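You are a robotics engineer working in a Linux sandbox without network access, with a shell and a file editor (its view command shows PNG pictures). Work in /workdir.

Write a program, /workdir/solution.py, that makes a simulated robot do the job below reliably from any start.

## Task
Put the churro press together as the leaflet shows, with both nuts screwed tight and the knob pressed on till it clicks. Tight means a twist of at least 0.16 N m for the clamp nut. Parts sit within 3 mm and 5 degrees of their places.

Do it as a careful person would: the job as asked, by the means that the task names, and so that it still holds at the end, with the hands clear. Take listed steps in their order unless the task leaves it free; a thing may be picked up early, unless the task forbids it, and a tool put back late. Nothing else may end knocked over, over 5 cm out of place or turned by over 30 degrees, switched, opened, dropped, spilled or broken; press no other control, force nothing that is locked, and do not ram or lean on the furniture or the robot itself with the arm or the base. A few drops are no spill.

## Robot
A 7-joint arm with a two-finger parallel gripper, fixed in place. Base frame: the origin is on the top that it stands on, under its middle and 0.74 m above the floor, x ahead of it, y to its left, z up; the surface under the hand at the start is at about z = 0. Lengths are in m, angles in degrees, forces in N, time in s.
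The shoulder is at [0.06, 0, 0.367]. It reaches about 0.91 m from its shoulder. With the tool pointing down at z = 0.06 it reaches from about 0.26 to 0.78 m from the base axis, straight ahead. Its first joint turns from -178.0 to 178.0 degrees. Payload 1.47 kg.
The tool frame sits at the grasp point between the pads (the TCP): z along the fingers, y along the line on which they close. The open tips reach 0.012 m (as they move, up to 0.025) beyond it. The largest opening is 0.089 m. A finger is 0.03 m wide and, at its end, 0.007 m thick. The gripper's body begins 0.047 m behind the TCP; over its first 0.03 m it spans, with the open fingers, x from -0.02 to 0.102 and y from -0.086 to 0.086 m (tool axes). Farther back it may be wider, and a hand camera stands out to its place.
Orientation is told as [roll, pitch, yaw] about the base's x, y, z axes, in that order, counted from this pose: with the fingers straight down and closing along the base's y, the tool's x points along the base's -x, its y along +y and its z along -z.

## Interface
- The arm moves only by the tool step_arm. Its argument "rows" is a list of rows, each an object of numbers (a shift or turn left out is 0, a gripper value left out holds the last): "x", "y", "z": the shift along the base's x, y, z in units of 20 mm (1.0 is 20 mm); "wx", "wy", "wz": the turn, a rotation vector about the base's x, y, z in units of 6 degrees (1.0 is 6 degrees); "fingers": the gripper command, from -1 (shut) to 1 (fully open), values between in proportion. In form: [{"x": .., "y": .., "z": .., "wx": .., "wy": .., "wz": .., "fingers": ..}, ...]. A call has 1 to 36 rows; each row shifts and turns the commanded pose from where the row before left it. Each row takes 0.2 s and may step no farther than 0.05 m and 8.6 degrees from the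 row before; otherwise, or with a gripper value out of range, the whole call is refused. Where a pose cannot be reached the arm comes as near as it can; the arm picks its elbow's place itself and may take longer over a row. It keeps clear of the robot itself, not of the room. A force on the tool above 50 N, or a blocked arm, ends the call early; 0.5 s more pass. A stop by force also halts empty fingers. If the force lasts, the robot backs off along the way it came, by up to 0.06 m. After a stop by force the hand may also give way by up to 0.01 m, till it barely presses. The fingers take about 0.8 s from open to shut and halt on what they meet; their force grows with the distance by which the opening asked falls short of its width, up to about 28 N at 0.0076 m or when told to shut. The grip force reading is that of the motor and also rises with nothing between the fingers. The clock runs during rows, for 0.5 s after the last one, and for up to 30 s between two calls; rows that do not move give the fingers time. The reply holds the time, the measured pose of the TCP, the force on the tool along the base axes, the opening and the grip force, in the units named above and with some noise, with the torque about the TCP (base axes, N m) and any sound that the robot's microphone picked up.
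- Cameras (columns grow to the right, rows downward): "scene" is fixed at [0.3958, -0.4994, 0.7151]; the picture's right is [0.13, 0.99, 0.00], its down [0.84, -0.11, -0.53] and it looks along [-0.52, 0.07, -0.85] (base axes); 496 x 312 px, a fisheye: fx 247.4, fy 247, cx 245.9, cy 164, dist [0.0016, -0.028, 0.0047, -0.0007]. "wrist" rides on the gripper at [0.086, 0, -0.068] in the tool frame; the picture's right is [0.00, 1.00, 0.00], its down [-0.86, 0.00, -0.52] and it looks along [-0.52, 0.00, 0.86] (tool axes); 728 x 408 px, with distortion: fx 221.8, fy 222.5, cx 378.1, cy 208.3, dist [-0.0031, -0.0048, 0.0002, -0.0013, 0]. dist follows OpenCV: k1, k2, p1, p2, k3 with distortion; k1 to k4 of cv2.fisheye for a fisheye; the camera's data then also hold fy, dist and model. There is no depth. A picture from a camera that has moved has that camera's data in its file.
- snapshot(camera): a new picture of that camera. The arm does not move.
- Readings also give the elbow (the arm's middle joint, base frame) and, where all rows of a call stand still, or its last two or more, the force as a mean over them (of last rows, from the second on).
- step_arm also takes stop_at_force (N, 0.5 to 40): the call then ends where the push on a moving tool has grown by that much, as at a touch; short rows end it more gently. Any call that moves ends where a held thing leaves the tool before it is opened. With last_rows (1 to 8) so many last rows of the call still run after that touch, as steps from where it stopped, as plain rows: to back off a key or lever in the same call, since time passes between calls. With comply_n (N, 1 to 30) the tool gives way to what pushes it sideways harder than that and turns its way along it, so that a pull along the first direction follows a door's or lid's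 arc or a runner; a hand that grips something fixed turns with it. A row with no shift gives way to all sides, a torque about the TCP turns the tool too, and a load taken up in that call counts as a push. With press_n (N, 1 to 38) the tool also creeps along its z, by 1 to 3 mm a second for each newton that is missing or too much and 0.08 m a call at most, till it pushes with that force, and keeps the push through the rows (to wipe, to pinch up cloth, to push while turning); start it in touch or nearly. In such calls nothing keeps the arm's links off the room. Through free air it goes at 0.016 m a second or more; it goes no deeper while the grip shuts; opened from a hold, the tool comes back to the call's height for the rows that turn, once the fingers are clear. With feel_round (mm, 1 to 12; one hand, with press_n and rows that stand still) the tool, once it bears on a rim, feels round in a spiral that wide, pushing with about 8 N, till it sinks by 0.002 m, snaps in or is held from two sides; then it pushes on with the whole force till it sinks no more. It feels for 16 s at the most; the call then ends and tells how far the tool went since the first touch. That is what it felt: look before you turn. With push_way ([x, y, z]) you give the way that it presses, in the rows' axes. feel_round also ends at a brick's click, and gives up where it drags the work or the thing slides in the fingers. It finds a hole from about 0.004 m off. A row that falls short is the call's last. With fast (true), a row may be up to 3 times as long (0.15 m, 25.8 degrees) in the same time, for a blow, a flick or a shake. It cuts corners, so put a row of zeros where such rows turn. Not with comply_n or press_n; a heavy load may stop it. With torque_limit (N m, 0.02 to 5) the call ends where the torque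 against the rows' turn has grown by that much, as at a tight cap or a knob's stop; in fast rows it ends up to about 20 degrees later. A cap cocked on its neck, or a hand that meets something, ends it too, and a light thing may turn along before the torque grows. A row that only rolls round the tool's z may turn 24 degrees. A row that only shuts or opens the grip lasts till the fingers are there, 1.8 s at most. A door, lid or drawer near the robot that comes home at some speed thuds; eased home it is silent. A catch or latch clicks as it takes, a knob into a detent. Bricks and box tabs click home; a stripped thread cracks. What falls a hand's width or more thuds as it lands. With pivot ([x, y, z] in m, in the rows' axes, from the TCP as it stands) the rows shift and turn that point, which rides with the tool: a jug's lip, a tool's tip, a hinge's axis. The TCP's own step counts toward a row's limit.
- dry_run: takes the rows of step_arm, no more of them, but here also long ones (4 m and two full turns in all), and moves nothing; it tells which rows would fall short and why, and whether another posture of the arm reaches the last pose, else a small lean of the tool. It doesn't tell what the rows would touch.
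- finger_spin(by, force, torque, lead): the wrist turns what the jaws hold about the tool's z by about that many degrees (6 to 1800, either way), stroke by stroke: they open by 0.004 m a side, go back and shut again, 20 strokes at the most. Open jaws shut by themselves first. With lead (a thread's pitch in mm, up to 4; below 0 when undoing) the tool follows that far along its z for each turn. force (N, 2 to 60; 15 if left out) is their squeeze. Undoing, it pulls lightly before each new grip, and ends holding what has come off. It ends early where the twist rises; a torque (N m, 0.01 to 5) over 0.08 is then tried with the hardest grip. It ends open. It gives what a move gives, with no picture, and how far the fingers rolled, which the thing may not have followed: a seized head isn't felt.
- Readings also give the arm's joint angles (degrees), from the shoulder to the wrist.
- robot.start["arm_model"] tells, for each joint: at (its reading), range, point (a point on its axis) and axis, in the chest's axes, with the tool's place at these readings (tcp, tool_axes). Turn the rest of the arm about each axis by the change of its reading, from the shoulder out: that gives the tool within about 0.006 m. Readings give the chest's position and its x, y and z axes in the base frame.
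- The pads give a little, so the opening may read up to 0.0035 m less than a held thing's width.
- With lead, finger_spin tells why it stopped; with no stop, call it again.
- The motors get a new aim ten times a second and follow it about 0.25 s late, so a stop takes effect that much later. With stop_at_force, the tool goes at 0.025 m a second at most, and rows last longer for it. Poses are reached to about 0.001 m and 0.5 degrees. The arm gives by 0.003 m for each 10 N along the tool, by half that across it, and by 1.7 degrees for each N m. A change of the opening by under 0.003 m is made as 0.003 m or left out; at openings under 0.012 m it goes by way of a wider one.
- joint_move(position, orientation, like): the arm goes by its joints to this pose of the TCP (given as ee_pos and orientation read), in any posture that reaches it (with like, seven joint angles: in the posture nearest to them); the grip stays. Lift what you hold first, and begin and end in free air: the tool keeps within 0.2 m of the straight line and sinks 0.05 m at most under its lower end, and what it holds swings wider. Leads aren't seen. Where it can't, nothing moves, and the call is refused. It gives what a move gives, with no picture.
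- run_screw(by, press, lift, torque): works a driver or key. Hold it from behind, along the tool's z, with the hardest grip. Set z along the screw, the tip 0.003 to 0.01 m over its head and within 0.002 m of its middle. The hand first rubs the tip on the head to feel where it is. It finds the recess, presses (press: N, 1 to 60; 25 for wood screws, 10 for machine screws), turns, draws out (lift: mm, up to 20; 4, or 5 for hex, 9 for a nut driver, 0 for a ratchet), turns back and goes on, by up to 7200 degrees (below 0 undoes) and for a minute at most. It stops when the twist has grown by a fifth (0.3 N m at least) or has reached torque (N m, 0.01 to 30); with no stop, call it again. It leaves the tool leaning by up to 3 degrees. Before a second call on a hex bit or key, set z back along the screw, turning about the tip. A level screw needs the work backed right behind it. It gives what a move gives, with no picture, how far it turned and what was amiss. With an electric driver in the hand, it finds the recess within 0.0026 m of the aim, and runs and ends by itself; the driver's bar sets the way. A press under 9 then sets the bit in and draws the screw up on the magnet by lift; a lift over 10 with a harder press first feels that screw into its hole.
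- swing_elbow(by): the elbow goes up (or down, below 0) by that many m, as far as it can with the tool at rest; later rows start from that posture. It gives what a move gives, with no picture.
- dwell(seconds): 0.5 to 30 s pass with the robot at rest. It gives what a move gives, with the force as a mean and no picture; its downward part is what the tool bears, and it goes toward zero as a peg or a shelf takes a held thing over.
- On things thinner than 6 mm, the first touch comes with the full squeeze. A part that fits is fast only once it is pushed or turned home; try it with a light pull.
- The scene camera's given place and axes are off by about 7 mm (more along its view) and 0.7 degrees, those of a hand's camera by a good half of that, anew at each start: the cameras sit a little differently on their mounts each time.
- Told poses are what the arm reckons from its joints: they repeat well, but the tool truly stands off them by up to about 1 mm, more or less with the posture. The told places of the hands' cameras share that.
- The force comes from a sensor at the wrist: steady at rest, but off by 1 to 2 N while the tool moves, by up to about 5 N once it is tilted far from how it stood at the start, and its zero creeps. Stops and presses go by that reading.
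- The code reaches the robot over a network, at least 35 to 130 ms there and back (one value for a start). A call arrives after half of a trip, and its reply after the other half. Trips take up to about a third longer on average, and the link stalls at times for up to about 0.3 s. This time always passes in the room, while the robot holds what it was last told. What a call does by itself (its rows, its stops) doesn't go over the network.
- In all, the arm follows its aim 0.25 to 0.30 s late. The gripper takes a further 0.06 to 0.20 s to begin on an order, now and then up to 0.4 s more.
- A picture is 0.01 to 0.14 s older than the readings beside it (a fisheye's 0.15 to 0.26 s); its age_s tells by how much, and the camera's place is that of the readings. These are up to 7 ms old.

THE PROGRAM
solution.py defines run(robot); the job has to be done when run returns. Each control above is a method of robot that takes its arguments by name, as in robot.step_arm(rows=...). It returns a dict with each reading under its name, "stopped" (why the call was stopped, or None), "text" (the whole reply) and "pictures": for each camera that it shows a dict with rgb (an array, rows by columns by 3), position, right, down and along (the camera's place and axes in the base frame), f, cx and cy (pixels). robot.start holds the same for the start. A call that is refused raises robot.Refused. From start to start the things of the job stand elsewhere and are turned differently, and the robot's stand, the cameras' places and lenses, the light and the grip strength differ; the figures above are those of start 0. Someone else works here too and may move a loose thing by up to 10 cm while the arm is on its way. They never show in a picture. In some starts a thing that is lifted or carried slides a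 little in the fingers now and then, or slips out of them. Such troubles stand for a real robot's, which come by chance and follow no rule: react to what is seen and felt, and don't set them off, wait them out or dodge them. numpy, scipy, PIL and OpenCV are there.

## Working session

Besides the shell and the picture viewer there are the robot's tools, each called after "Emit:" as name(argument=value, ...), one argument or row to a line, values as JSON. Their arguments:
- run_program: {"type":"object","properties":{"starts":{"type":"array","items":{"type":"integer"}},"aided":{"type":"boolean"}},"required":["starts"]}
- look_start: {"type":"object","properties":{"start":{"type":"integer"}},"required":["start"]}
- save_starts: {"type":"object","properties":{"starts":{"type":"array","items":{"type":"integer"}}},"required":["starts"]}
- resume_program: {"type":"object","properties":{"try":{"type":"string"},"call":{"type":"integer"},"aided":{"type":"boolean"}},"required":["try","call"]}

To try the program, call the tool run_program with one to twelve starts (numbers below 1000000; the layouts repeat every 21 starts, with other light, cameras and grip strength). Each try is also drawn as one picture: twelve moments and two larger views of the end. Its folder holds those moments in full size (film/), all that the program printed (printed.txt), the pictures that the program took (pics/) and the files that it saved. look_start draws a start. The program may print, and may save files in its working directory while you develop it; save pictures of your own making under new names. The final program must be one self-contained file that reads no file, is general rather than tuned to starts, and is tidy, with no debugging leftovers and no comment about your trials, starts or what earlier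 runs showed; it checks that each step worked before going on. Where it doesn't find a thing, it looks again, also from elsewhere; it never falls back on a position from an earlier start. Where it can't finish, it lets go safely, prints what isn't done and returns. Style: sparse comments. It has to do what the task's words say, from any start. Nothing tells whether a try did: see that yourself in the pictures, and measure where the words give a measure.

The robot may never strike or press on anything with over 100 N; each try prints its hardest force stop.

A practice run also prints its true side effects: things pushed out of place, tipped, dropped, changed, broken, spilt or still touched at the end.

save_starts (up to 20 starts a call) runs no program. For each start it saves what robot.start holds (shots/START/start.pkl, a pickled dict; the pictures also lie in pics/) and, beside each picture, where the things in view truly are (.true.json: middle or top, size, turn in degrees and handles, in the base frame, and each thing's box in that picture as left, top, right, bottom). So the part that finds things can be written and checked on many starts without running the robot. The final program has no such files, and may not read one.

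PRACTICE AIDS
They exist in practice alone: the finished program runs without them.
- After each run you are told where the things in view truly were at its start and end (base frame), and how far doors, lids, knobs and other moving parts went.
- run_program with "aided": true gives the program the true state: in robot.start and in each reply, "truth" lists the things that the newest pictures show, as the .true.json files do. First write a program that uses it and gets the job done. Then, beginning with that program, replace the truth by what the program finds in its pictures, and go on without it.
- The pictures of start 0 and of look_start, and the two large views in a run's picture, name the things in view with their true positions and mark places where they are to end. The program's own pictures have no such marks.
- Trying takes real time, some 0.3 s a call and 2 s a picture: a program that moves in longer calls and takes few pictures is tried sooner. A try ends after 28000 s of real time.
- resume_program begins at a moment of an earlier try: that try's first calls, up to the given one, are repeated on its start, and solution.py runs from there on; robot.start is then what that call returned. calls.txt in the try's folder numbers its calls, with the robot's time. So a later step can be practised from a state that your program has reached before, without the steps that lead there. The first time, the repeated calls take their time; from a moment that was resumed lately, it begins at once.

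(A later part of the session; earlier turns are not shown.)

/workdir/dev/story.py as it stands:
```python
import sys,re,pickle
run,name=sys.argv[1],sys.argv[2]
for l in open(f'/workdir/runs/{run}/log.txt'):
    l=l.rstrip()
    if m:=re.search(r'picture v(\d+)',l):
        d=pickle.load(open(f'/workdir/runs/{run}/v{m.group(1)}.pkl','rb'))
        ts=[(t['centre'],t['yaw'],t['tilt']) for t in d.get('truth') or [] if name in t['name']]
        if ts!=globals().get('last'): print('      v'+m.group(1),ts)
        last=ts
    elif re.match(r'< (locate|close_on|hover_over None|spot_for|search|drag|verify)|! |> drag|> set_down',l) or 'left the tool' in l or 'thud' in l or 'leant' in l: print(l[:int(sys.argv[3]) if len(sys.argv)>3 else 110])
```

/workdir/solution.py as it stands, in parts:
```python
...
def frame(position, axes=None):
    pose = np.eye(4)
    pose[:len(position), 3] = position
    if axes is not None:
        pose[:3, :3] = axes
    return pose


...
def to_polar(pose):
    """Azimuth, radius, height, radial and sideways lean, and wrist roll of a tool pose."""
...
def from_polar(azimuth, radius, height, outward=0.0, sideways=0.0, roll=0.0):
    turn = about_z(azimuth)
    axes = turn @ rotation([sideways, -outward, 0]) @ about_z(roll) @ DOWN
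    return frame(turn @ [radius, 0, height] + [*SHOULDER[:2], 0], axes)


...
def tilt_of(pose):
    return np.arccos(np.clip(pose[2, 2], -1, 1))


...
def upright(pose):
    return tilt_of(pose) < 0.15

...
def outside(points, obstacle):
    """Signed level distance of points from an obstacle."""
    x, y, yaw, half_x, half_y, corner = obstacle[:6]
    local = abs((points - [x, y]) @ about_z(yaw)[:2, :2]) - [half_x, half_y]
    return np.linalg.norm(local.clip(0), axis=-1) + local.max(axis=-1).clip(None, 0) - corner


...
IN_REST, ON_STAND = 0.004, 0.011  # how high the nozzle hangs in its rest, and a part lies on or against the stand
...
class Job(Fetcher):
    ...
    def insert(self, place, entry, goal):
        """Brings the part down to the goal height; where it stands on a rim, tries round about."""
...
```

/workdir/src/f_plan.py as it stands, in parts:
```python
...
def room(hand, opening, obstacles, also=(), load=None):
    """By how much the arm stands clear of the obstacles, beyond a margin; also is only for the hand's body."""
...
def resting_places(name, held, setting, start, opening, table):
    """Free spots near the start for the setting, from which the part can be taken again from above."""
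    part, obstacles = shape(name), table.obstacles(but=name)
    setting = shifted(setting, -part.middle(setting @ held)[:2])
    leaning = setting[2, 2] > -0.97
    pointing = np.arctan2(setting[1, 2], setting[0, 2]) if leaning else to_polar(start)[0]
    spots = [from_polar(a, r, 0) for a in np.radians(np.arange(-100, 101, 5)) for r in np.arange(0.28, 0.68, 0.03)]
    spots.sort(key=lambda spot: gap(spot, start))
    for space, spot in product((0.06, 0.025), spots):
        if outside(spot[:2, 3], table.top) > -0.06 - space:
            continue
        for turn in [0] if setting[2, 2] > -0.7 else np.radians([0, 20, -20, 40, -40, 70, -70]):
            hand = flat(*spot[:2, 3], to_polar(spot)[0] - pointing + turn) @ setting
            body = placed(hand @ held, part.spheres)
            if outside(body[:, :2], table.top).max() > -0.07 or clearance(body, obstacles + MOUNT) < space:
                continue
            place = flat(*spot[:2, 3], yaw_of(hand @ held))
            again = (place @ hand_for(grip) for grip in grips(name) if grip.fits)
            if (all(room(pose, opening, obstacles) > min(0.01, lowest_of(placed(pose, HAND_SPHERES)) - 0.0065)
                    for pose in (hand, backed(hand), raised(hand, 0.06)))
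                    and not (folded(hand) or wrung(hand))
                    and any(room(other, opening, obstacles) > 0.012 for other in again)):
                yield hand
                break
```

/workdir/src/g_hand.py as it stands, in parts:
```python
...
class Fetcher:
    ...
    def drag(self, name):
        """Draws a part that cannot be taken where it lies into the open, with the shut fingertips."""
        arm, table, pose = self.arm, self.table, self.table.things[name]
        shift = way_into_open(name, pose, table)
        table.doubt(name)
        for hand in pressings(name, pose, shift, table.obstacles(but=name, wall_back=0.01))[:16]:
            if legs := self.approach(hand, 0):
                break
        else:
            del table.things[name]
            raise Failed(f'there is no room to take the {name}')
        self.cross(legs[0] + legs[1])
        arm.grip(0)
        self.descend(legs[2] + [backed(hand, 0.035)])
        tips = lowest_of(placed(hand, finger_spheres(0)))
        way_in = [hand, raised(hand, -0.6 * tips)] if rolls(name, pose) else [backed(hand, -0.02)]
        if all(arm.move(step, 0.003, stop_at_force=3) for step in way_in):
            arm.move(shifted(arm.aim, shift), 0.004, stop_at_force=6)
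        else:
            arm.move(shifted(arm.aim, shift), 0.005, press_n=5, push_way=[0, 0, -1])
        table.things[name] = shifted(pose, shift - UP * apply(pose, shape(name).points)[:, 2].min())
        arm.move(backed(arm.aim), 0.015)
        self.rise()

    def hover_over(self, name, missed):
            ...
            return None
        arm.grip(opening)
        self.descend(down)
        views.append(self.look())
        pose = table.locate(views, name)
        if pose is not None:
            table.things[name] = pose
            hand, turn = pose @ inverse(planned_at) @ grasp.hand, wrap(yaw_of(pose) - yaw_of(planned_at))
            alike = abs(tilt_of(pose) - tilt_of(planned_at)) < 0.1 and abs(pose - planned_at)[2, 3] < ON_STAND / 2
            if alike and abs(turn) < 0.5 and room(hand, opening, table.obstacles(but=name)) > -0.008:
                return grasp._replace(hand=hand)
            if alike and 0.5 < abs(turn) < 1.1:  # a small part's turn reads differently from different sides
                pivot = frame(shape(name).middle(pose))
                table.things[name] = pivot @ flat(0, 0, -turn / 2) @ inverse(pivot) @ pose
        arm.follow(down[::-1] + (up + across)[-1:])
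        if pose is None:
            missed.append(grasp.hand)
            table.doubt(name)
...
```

```bash
cd /workdir && awk '/> fit_part knob/{f=1} f' runs/054_start270/log.txt | cut -c1-200 | grep -v "picture" | head -70;  python3 dev/story.py 054_start270 knob | grep "^      v" | cut -c1-100 | tail
```

```text
> fit_part knob
> take knob
> hover_over knob ()
   #833 dry every row is in reach
   #834 step_ 10 t 1652.4 [0.6302, -0.3993, 0.2801] [-0.2, 0.0, 145.2] F [-1.3, -0.1, 0.6] M [0.01, -0.2, 0.01] op 0.0597 0.0 J [-31, 56, -11, 42, 9, 83, -3] 
   #836 step_ 1 t 1653.4 [0.63, -0.3994, 0.2797] [-0.2, 0.0, 145.2] F [-1.3, 0.1, 0.4] M [-0.01, -0.19, 0.01] op 0.0597 0.0 J [-31, 56, -11, 42, 9, 83, -3] 
   #837 step_ 6 6 t 1662.2 [0.6302, -0.4003, 0.0976] [-0.2, 0.0, 145.2] F [-1.5, -0.5, 0.2] M [0.07, -0.21, 0.01] op 0.0597 0.1 J [-30, 64, -10, 57, 10, 60, -5] 
> locate (v163 v164) knob
  fit <628.7 -400.8 0.0 h-0.0 t0.0> inhand <-1.7 1.8 97.1 h145.2 t179.7> 0.98
  fit <628.7 -400.8 0.0 h-0.0 t0.0> inhand <-1.7 1.8 97.1 h145.2 t179.7> 0.98
< locate <628.7 -400.8 0.0 h-0.0 t0.0>
< hover_over (<628.7 -400.8 37.1 h144.9 t180.0> ((0 0) -0.6119 0.048 0.014 0.012 True) True)
> close_on knob (<628.7 -400.8 37.1 h144.9 t180.0> ((0 0) -0.6119 0.048 0.014 0.012 True) True)
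   #839 step_ 1 t 1663.2 [0.6299, -0.4013, 0.0834] [-0.2, 0.2, 145.2] F [-1.0, -0.3, 0.9] M [0.05, -0.17, 0.0] op 0.0597 0.0 J [-30, 66, -9, 56, 10, 59, -5] 
   #840 step_ 13 4 t 1666.4 [0.6277, -0.4009, 0.0355] [-0.2, -0.1, 144.7] F [-1.3, 0.1, 0.2] M [-0.02, -0.21, 0.01] op 0.0597 0.1 J [-31, 71, -9, 54, 10, 56, -4] 
   #841 step_ 1 t 1667.6 [0.6277, -0.4009, 0.0358] [-0.2, -0.1, 144.7] F [-1.6, 0.0, 0.7] M [0.0, -0.24, 0.01] op 0.0477 28.0 J [-31, 71, -9, 54, 10, 56, -4] 
  fit <628.5 -400.9 0.7 h-0.0 t0.0> inhand <-0.2 -0.1 34.7 h144.7 t179.7> 0.88
   #843 step_ 5 t 1669.3 [0.6281, -0.4009, 0.0813] [-0.1, -0.3, 144.7] F [-0.6, 0.5, -0.4] M [-0.08, -0.11, -0.01] op 0.0477 28.1 J [-30, 66, -9, 56, 10, 59, -4] 
< close_on True <-0.2 -0.1 34.7 h144.7 t179.7>
< take None
> put_in knob
> turn_for knob
< turn_for 5.847
   #844 dry every row is in reach
   #845 step_ 14 t 1671.5 [0.6243, -0.3467, 0.1097] [-0.2, -0.2, 148.4] F [-1.4, -0.1, 0.4] M [0.02, -0.21, 0.0] op 0.0355 0.1 J [-26, 54, -9, 73, 9, 54, -5] ['stop 5: the held thing left the tool; th
! put_in Failed the part slipped out of the fingers
> mend knob
   #846 dwell 1 t 1673.1 [0.6243, -0.3467, 0.1097] [-0.2, -0.2, 148.4] F [-1.3, -0.3, 0.4] M [0.05, -0.2, 0.0] op 0.0355 0.0 J [-26, 54, -9, 73, 9, 54, -5] 
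< mend False
> take knob
> hover_over knob ()
> search knob
   #847 step_ 5 t 1674.7 [0.6237, -0.3468, 0.1597] [-0.2, -0.2, 148.4] F [-1.0, 0.0, 0.4] M [0.0, -0.16, 0.0] op 0.0355 0.0 J [-25, 49, -10, 73, 9, 59, -4] 
   #848 step_ 9 t 1677.1 [0.6068, -0.3365, 0.4201] [-0.2, -0.2, 148.4] F [-1.1, -0.6, 0.2] M [0.1, -0.16, 0.0] op 0.0355 0.1 J [-28, 43, -10, 40, 7, 98, -2] 
   #849 step_ 1 t 1678.5 [0.6069, -0.3365, 0.4201] [-0.2, -0.2, 148.4] F [-1.3, -0.4, 0.2] M [0.06, -0.2, 0.0] op 0.0883 0.0 J [-28, 43, -10, 40, 7, 98, -2] 
> survey 14
   #850 step_ 11 t 1681.3 [0.2612, -0.2819, 0.4194] [0.0, 0.0, 153.4] F [-0.6, -0.1, -0.2] M [0.02, -0.1, 0.0] op 0.0883 0.0 J [-26, -28, -22, 126, -10, 80, -18] 
   #851 joint t 1682.7 [0.2621, -0.2822, 0.4194] [-0.1, 0.0, 153.4] F [-1.1, -0.1, 0.5] M [0.01, -0.16, 0.0] op 0.0883 0.1 J [-56, -26, 1, 126, 0, 79, -28] 
   #852 step_ 4 t 1684.1 [0.1942, -0.3012, 0.4197] [0.0, 0.1, 156.0] F [-0.9, 0.1, -0.1] M [-0.01, -0.13, 0.0] op 0.0883 0.0 J [-57, -29, -7, 129, -3, 80, -39] 
   #854 step_ 7 t 1686.2 [0.3139, -0.2825, 0.4201] [23.2, 23.9, 179.0] F [-1.2, 0.5, 0.2] M [-0.05, -0.13, 0.04] op 0.0883 0.1 J [-48, -44, 0, 152, 0, 40, -42] 
   #855 step_ 2 t 1687.2 [0.314, -0.2825, 0.4202] [23.2, 23.9, 179.0] F [-1.1, 0.3, -0.1] M [-0.05, -0.14, 0.05] op 0.0883 0.1 J [-48, -44, 0, 152, 0, 40, -42] 
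   #857 step_ 6 t 1689.1 [0.4296, -0.0903, 0.4205] [23.4, 23.8, -146.7] F [-1.1, -0.3, 0.9] M [0.05, -0.07, 0.05] op 0.0883 0.1 J [-23, -45, 8, 151, 10, 41, -50] 
   #858 step_ 3 t 1690.3 [0.4359, -0.0532, 0.4205] [23.2, 23.9, -141.2] F [-1.1, 0.2, 0.5] M [-0.02, -0.1, -0.01] op 0.0883 0.2 J [-18, -45, 9, 151, 12, 41, -51] 
   #860 step_ 8 t 1692.7 [0.3801, 0.0793, 0.4206] [0.3, 0.0, -123.9] F [-0.7, -0.2, 0.5] M [0.03, -0.12, 0.01] op 0.0883 0.1 J [-10, -31, 18, 129, 9, 81, -52] 
   #861 joint t 1694.1 [0.3802, 0.0793, 0.4199] [0.1, 0.1, -123.9] F [-1.0, 0.1, 0.0] M [-0.01, -0.15, 0.01] op 0.0883 0.0 J [14, -29, 0, 129, 0, 80, -42] 
   #862 step_ 2 t 1695.1 [0.3802, 0.0793, 0.4199] [0.1, 0.1, -123.9] F [-1.1, 0.4, 0.0] M [-0.07, -0.16, 0.01] op 0.0883 0.0 J [14, -29, 0, 129, 0, 80, -42] 
   #864 step_ 8 t 1697.4 [0.3676, 0.2234, 0.4205] [23.6, 23.8, -96.8] F [-1.0, -0.5, 1.7] M [0.01, -0.05, 0.0] op 0.0883 0.1 J [28, -45, 7, 152, 9, 40, -49] 
   #865 step_ 2 t 1698.4 [0.3677, 0.2232, 0.4203] [23.6, 24.0, -96.8] F [-1.3, 0.1, 0.8] M [-0.05, -0.12, -0.07] op 0.0883 0.0 J [28, -45, 7, 152, 9, 40, -49] 
   #867 step_ 6 t 1700.3 [0.1882, 0.3578, 0.4198] [23.5, 23.9, -62.9] F [-1.1, -0.5, 0.8] M [0.0, -0.12, -0.07] op 0.0883 0.1 J [53, -46, 14, 151, 18, 42, -56] 
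   #868 joint t 1701.5 [0.1886, 0.3577, 0.42] [23.4, 24.0, -62.9] F [-0.8, -0.3, 0.8] M [-0.02, -0.09, -0.05] op 0.0883 0.0 J [70, -45, 0, 152, 1, 40, -42] 
   #869 step_ 3 t 1702.7 [0.1513, 0.3685, 0.4198] [23.4, 24.0, -57.0] F [-0.9, -0.1, 0.5] M [-0.03, -0.11, -0.06] op 0.0883 0.1 J [74, -45, 2, 152, 2, 40, -44] 
   #871 step_ 7 t 1704.8 [0.0364, 0.3294, 0.4201] [0.1, 0.1, -44.1] F [-0.8, 0.5, 1.3] M [-0.08, -0.1, 0.01] op 0.0883 0.0 J [82, -30, 9, 129, 4, 80, -46] 
   #872 step_ 2 t 1705.8 [0.0367, 0.329, 0.42] [-0.1, 0.0, -44.3] F [-0.8, 0.1, 0.3] M [-0.01, -0.13, 0.0] op 0.0883 0.1 J [82, -30, 9, 129, 5, 80, -46] 
< survey (v166 v167 v168 v169 v170 v171 v172)
< search True
   #874 dry every row is in reach
   #875 step_ 9 t 1709.4 [0.2314, 0.3841, 0.3888] [2.3, 3.6, -81.2] F [-1.2, -0.6, 0.5] M [0.11, -0.18, -0.02] op 0.0883 0.1 J [65, -15, 1, 123, 0, 67, -33] 
   #876 step_ 9 t 1711.8 [0.4636, 0.3143, 0.3589] [3.4, 7.9, -118.0] F [-0.7, -0.4, 0.8] M [0.04, -0.1, 0.01] op 0.0883 0.1 J [49, 0, -11, 113, 0, 58, -24] 
   #877 step_ 9 t 1714.2 [0.6524, 0.1039, 0.3282] [3.5, 12.6, -155.5] F [-1.3, 0.2, 0.6] M [-0.03, -0.18, 0.0] op 0.0883 0.0 J [35, 18, -28, 100, 11, 51, -21] 
   #878 joint t 1715.6 [0.6528, 0.1029, 0.3282] [3.4, 12.9, -155.5] F [-1.3, 0.0, 0.7] M [-0.01, -0.17, -0.01] op 0.0883 0.1 J [9, 16, 0, 101, 0, 50, -14] 
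   #879 step_ 9 t 1718.0 [0.7172, -0.216, 0.2966] [1.7, 17.5, 167.1] F [-0.6, -0.4, 0.4] M [0.07, -0.05, 0.03] op 0.0883 0.1 J [-10, 33, -11, 83, 8, 47, -10] 
   #880 step_ 6 t 1720.0 [0.6771, -0.4134, 0.2804] [0.2, 19.9, 146.4] F [-0.7, 0.1, 0.3] M [0.0, -0.1, 0.02] op 0.0883 0.2 J [-24, 45, -15, 68, 13, 49, -7] 
   #881 joint t 1721.1 [0.6775, -0.4122, 0.2803] [0.2, 20.0, 146.5] F [-1.1, 0.1, 0.7] M [0.02, -0.12, 0.03] op 0.0883 0.1 J [-33, 44, 0, 68, 0, 48, 0] 
   #883 step_ 1 t 1722.4 [0.6772, -0.4129, 0.2802] [0.2, 19.9, 146.5] F [-1.5, 0.1, 0.3] M [0.0, -0.19, 0.04] op 0.0597 0.1 J [-33, 44, -1, 68, 0, 48, 0] 
   #884 step_ 6 6 t 1730.6 [0.6776, -0.4125, 0.0951] [0.2, 20.0, 146.4] F [-1.0, 0.4, 0.4] M [-0.04, -0.12, 0.02] op 0.0597 0.0 J [-33, 60, -1, 72, 1, 28, -1] 
> locate (v173 v174) knob
  fit <690.9 -419.4 0.0 h-0.0 t0.0> inhand <-19.2 -1.7 94.2 h148.1 t159.9> 0.38
  fit <690.8 -419.4 0.0 h-0.0 t0.0> inhand <-19.2 -1.7 94.2 h148.1 t159.9> 0.38
< locate <688.1 -441.5 28.5 h80.0 t100.0>
   #886 step_ 6 t 1733.3 [0.6772, -0.4128, 0.2791] [0.2, 19.8, 146.5] F [-0.7, -0.3, -0.1] M [0.04, -0.11, 0.04] op 0.0593 0.1 J [-33, 44, -1, 68, 1, 48, -1] 
      v000 [([0.629, -0.4, 0.017], 147.0, 0)]
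      v165 [([0.629, -0.401, 0.017], 147.0, 0)]
      v166 [([0.691, -0.424, 0.024], -5.0, 100)]
      v175 [([0.831, -0.425, 0.024], 1.0, 100)]
```

```bash
cd /workdir && cp -r src /tmp/src_054 && python3 - <<'E'
import re
p='src/g_hand.py'; s=open(p).read()
old="""            alike = abs(tilt_of(pose) - tilt_of(planned_at)) < 0.1 and abs(pose - planned_at)[2, 3] < ON_STAND / 2
"""
new="""            level = abs(pose - planned_at)[2, 3] < ON_STAND / 2 or not upright(pose)
            alike = level and abs(tilt_of(pose) - tilt_of(planned_at)) < 0.1
"""
assert old in s; open(p,'w').write(s.replace(old,new))
p='src/f_plan.py'; s=open(p).read()
old="""        if outside(spot[:2, 3], table.top) > -0.06 - space:
            continue
"""
new="""        if outside(spot[:2, 3], table.top) > -0.06 - space:
            continue
        if may_topple and space > 0.05 and room(spot @ frame([space, 0, -0.05]), opening, obstacles) < 0:
            continue
"""
assert old in s; s=s.replace(old,new)
old="""    leaning = setting[2, 2] > -0.97
"""
new="""    leaning, may_topple = setting[2, 2] > -0.97, not upright(setting @ held)
"""
assert old in s; s=s.replace(old,new)
open(p,'w').write(s)
E
./build.sh final; python3 - <<'E'
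import sys; sys.path.insert(0,'/workdir')
from solution import *
s=from_polar(0.3,0.5,0); print(np.round(s@frame([0.06,0,-0.05]),3), to_polar(s@frame([0.06,0,-0.05])))
E
grep -n "resting_places\|spot_for" dev/*.py | head; grep -n "^   #" runs/054_start284/log.txt | sed -n '415,425p' | cut -c1-150; sed -n 415,425p runs/054_start284/calls.txt
```

```text
[[ 0.955  0.296  0.     0.595]
 [ 0.296 -0.955  0.     0.165]
 [ 0.     0.    -1.     0.05 ]
 [ 0.     0.     0.     1.   ]] [ 3.00000000e-01  5.60000000e-01  5.00000000e-02  0.00000000e+00
  0.00000000e+00 -4.61403259e-17]
dev/hook.py:57:spy_on(Job, 'survey search hover_over set_down take turn_for put_in screw_down press_on verify fit_part mend regrip is_down drag follow_stand put_away leave feel_round spot_for_held centre_holder ease')
dev/story.py:10:    elif re.match(r'< (locate|close_on|hover_over None|spot_for|search|drag|verify)|! |> drag|> set_down',l) or 'left the tool' in l or 'thud' in l or 'leant' in l: print(l[:int(sys.argv[3]) if len(sys.argv)>3 else 110])
dev/t19.py:17:            hand=next(resting_places(name,held,s,g.hand,op,T),None)
dev/t4.py:14:                p=next(resting_places(n,pose,g.hand,g.grip.width+g.grip.spare,W),None); s+=' NOPLACE' if p is None else f' d{gap(p,g.hand):.2f}'
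dev/t_both.py:3:    hand, (across, down) = j.spot_for_held(0)
689:   #415 step_ 1 t 752.5 [0.5038, 0.04, 0.1052] [0.0, 0.1, -174.6] F [0.4, -0.2, 0.5] M [-0.02, 0.05, 0.02] op 0.0507 27.6 J [10, 20, -5, 134, 4, 2
690:   #416 picture v080
692:   #417 step_ 5 t 754.2 [0.5034, 0.0398, 0.1502] [0.0, 0.0, -174.6] F [0.5, -0.2, -1.3] M [0.03, 0.07, 0.0] op 0.0507 28.3 J [11, 13, -6, 134, 2, 
697:   #418 dry every row is in reach
701:   #419 dry every row is in reach
702:   #420 step_ 8 t 758.3 [0.4835, 0.0741, 0.3001] [0.0, 0.0, -169.5] F [0.1, -0.1, -0.1] M [0.02, 0.02, 0.0] op 0.0644 0.0 J [13, -6, -3, 128, 0, 5
703:   #421 dwell 1 t 759.8 [0.4835, 0.0741, 0.3001] [0.0, 0.0, -169.5] F [0.1, -0.1, -0.2] M [0.02, 0.02, 0.01] op 0.0644 0.0 J [13, -6, -3, 128, 0, 
707:   #422 dwell 1 t 761.4 [0.4835, 0.0741, 0.3001] [0.0, 0.0, -169.5] F [0.1, -0.2, -0.2] M [0.04, 0.02, 0.01] op 0.0644 0.1 J [13, -6, -3, 128, 0, 
712:   #423 step_ 5 t 763.0 [0.4833, 0.0739, 0.3508] [0.0, 0.1, -169.5] F [0.3, -0.3, -0.1] M [0.04, 0.06, 0.01] op 0.0644 0.0 J [13, -8, -3, 122, 0, 
713:   #424 step_ 3 t 764.2 [0.4835, 0.074, 0.4202] [0.0, 0.1, -169.5] F [0.5, -0.4, -0.3] M [0.06, 0.07, 0.0] op 0.0644 0.1 J [13, -10, -3, 112, 0, 7
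714:   #425 step_ 1 t 765.4 [0.4835, 0.074, 0.4201] [0.0, 0.0, -169.5] F [0.4, -0.4, -0.2] M [0.07, 0.07, 0.0] op 0.0888 0.0 J [13, -10, -3, 112, 0, 7
415 752.5 s step_arm
416 752.6 s snapshot
417 754.2 s step_arm
418 754.8 s dry_run
419 755.5 s dry_run
420 758.3 s step_arm
421 759.8 s dwell
422 761.4 s dwell
423 763.0 s step_arm
424 764.2 s step_arm
425 765.4 s step_arm
```

```bash
cd /workdir && cat > solution.py <<'E'
def run(robot):
    print(robot.start['ee_pos'])
    rows=[dict(x=0.025/0.02/10,y=0.0433/0.02/10)]*10
    r=robot.step_arm(rows=rows,press_n=5,push_way=[0,0,-1],stop_at_force=12)
    print(r['text'])
E
sed -n 159,162p runs/054_start287/calls.txt
```

```text
159 292.3 s step_arm
160 295.8 s step_arm
161 298.3 s step_arm
162 299.8 s step_arm
```

Emit:
resume_program(
  try="054_start287",
  call=160,
  aided=true,
)

```text
start 287: the program ran to its end; ended at 297 s after 1 calls; force stops 0; side effects: churro bridge is still touched; picture: runs/055_start287/film.png
truly, at the start (base frame, m): press stand middle [0.268, -0.135, 0.122], turned -97.0 degrees; drip pan middle [0.335, 0.065, 0.009], turned 96.0 degrees; bridge plate middle [0.199, 0.141, 0.006], turned -90.0 degrees; nozzle holder middle [0.295, 0.172, 0.022], turned -78.0 degrees; star nozzle middle [0.199, 0.288, 0.019], turned -138.0 degrees; seal ring middle [0.333, 0.271, 0.004], turned -47.0 degrees; dough barrel middle [0.189, -0.402, 0.055], turned 49.0 degrees; dough plunger middle [0.278, -0.434, 0.076], turned -180.0 degrees; guide bar middle [0.067, -0.336, 0.007], turned -71.0 degrees; stop collar middle [0.439, -0.144, 0.006], turned -85.0 degrees; clamp nut middle [0.315, 0.368, 0.008], turned -167.0 degrees; clamp nut middle [0.369, -0.297, 0.008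], turned -32.0 degrees; palm knob middle [0.436, -0.369, 0.017], turned -125.0 degrees; churro press leaflet middle [0.564, 0.144, 0.133], turned -90.0 degrees; nozzle rest middle [0.405, 0.09, 0.016], turned 90.0 degrees
truly, at the end (base frame, m): press stand middle [0.268, -0.135, 0.122], turned -97.0 degrees; drip pan middle [0.302, 0.046, 0.009], turned 117.0 degrees; bridge plate middle [0.196, 0.111, 0.006], turned -90.0 degrees; nozzle holder middle [0.295, 0.172, 0.022], turned -78.0 degrees; star nozzle middle [0.199, 0.288, 0.019], turned -138.0 degrees; dough barrel middle [0.189, -0.402, 0.055], turned 49.0 degrees; dough plunger middle [0.278, -0.434, 0.076], turned -180.0 degrees; guide bar middle [0.067, -0.336, 0.007], turned -71.0 degrees; stop collar middle [0.439, -0.144, 0.006], turned -85.0 degrees; clamp nut middle [0.369, -0.297, 0.008], turned -32.0 degrees; palm knob middle [0.436, -0.369, 0.017], turned -125.0 degrees; nozzle rest middle [0.405, 0.09, 0.016], turned 90.0 degrees; churro press leaflet middle [0.564, 0.144, 0.133], turned -90.0 degrees
[0.1785, 0.057, 0.0398]
clock: 296.8
ee_pos: [0.1837, 0.0661, 0.0399]
orientation: [-0.1, -19.9, -179.8]
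ft_force: [0.5, -0.4, 0.5]
moment: [0.01, 0.12, 0.0]
opening: 0.0
finger_force: 19.8
joint angles: [21.9, 10.6, 5.6, 174.1, 32.0, 15.3, -5.0]
elbow: [0.1559, 0.0439, 0.6449]
joints allow a turn about the tool's z of: [120.0, -170.0]
chest position: [-0.0001, 0.0002, 0.367]
chest axes: [[1.0, 0.0, 0.0], [0.0, 1.0, 0.0], [0.0, 0.0, 1.0]]
stopped in row 4: the force on the tool changed by as much as was asked; the commanded pose now lies on the row's line, as far along as the tool got
```

```bash
cd /workdir && sed -i 's/0.005, press_n=5, push_way=\[0, 0, -1\])/0.005, press_n=5, push_way=[0, 0, -1], stop_at_force=15)/' src/g_hand.py && grep -n "press_n=5" src/g_hand.py && ./build.sh dev/t_drop.py
```

```text
180:            arm.move(shifted(arm.aim, shift), 0.005, press_n=5, push_way=[0, 0, -1], stop_at_force=15)
```

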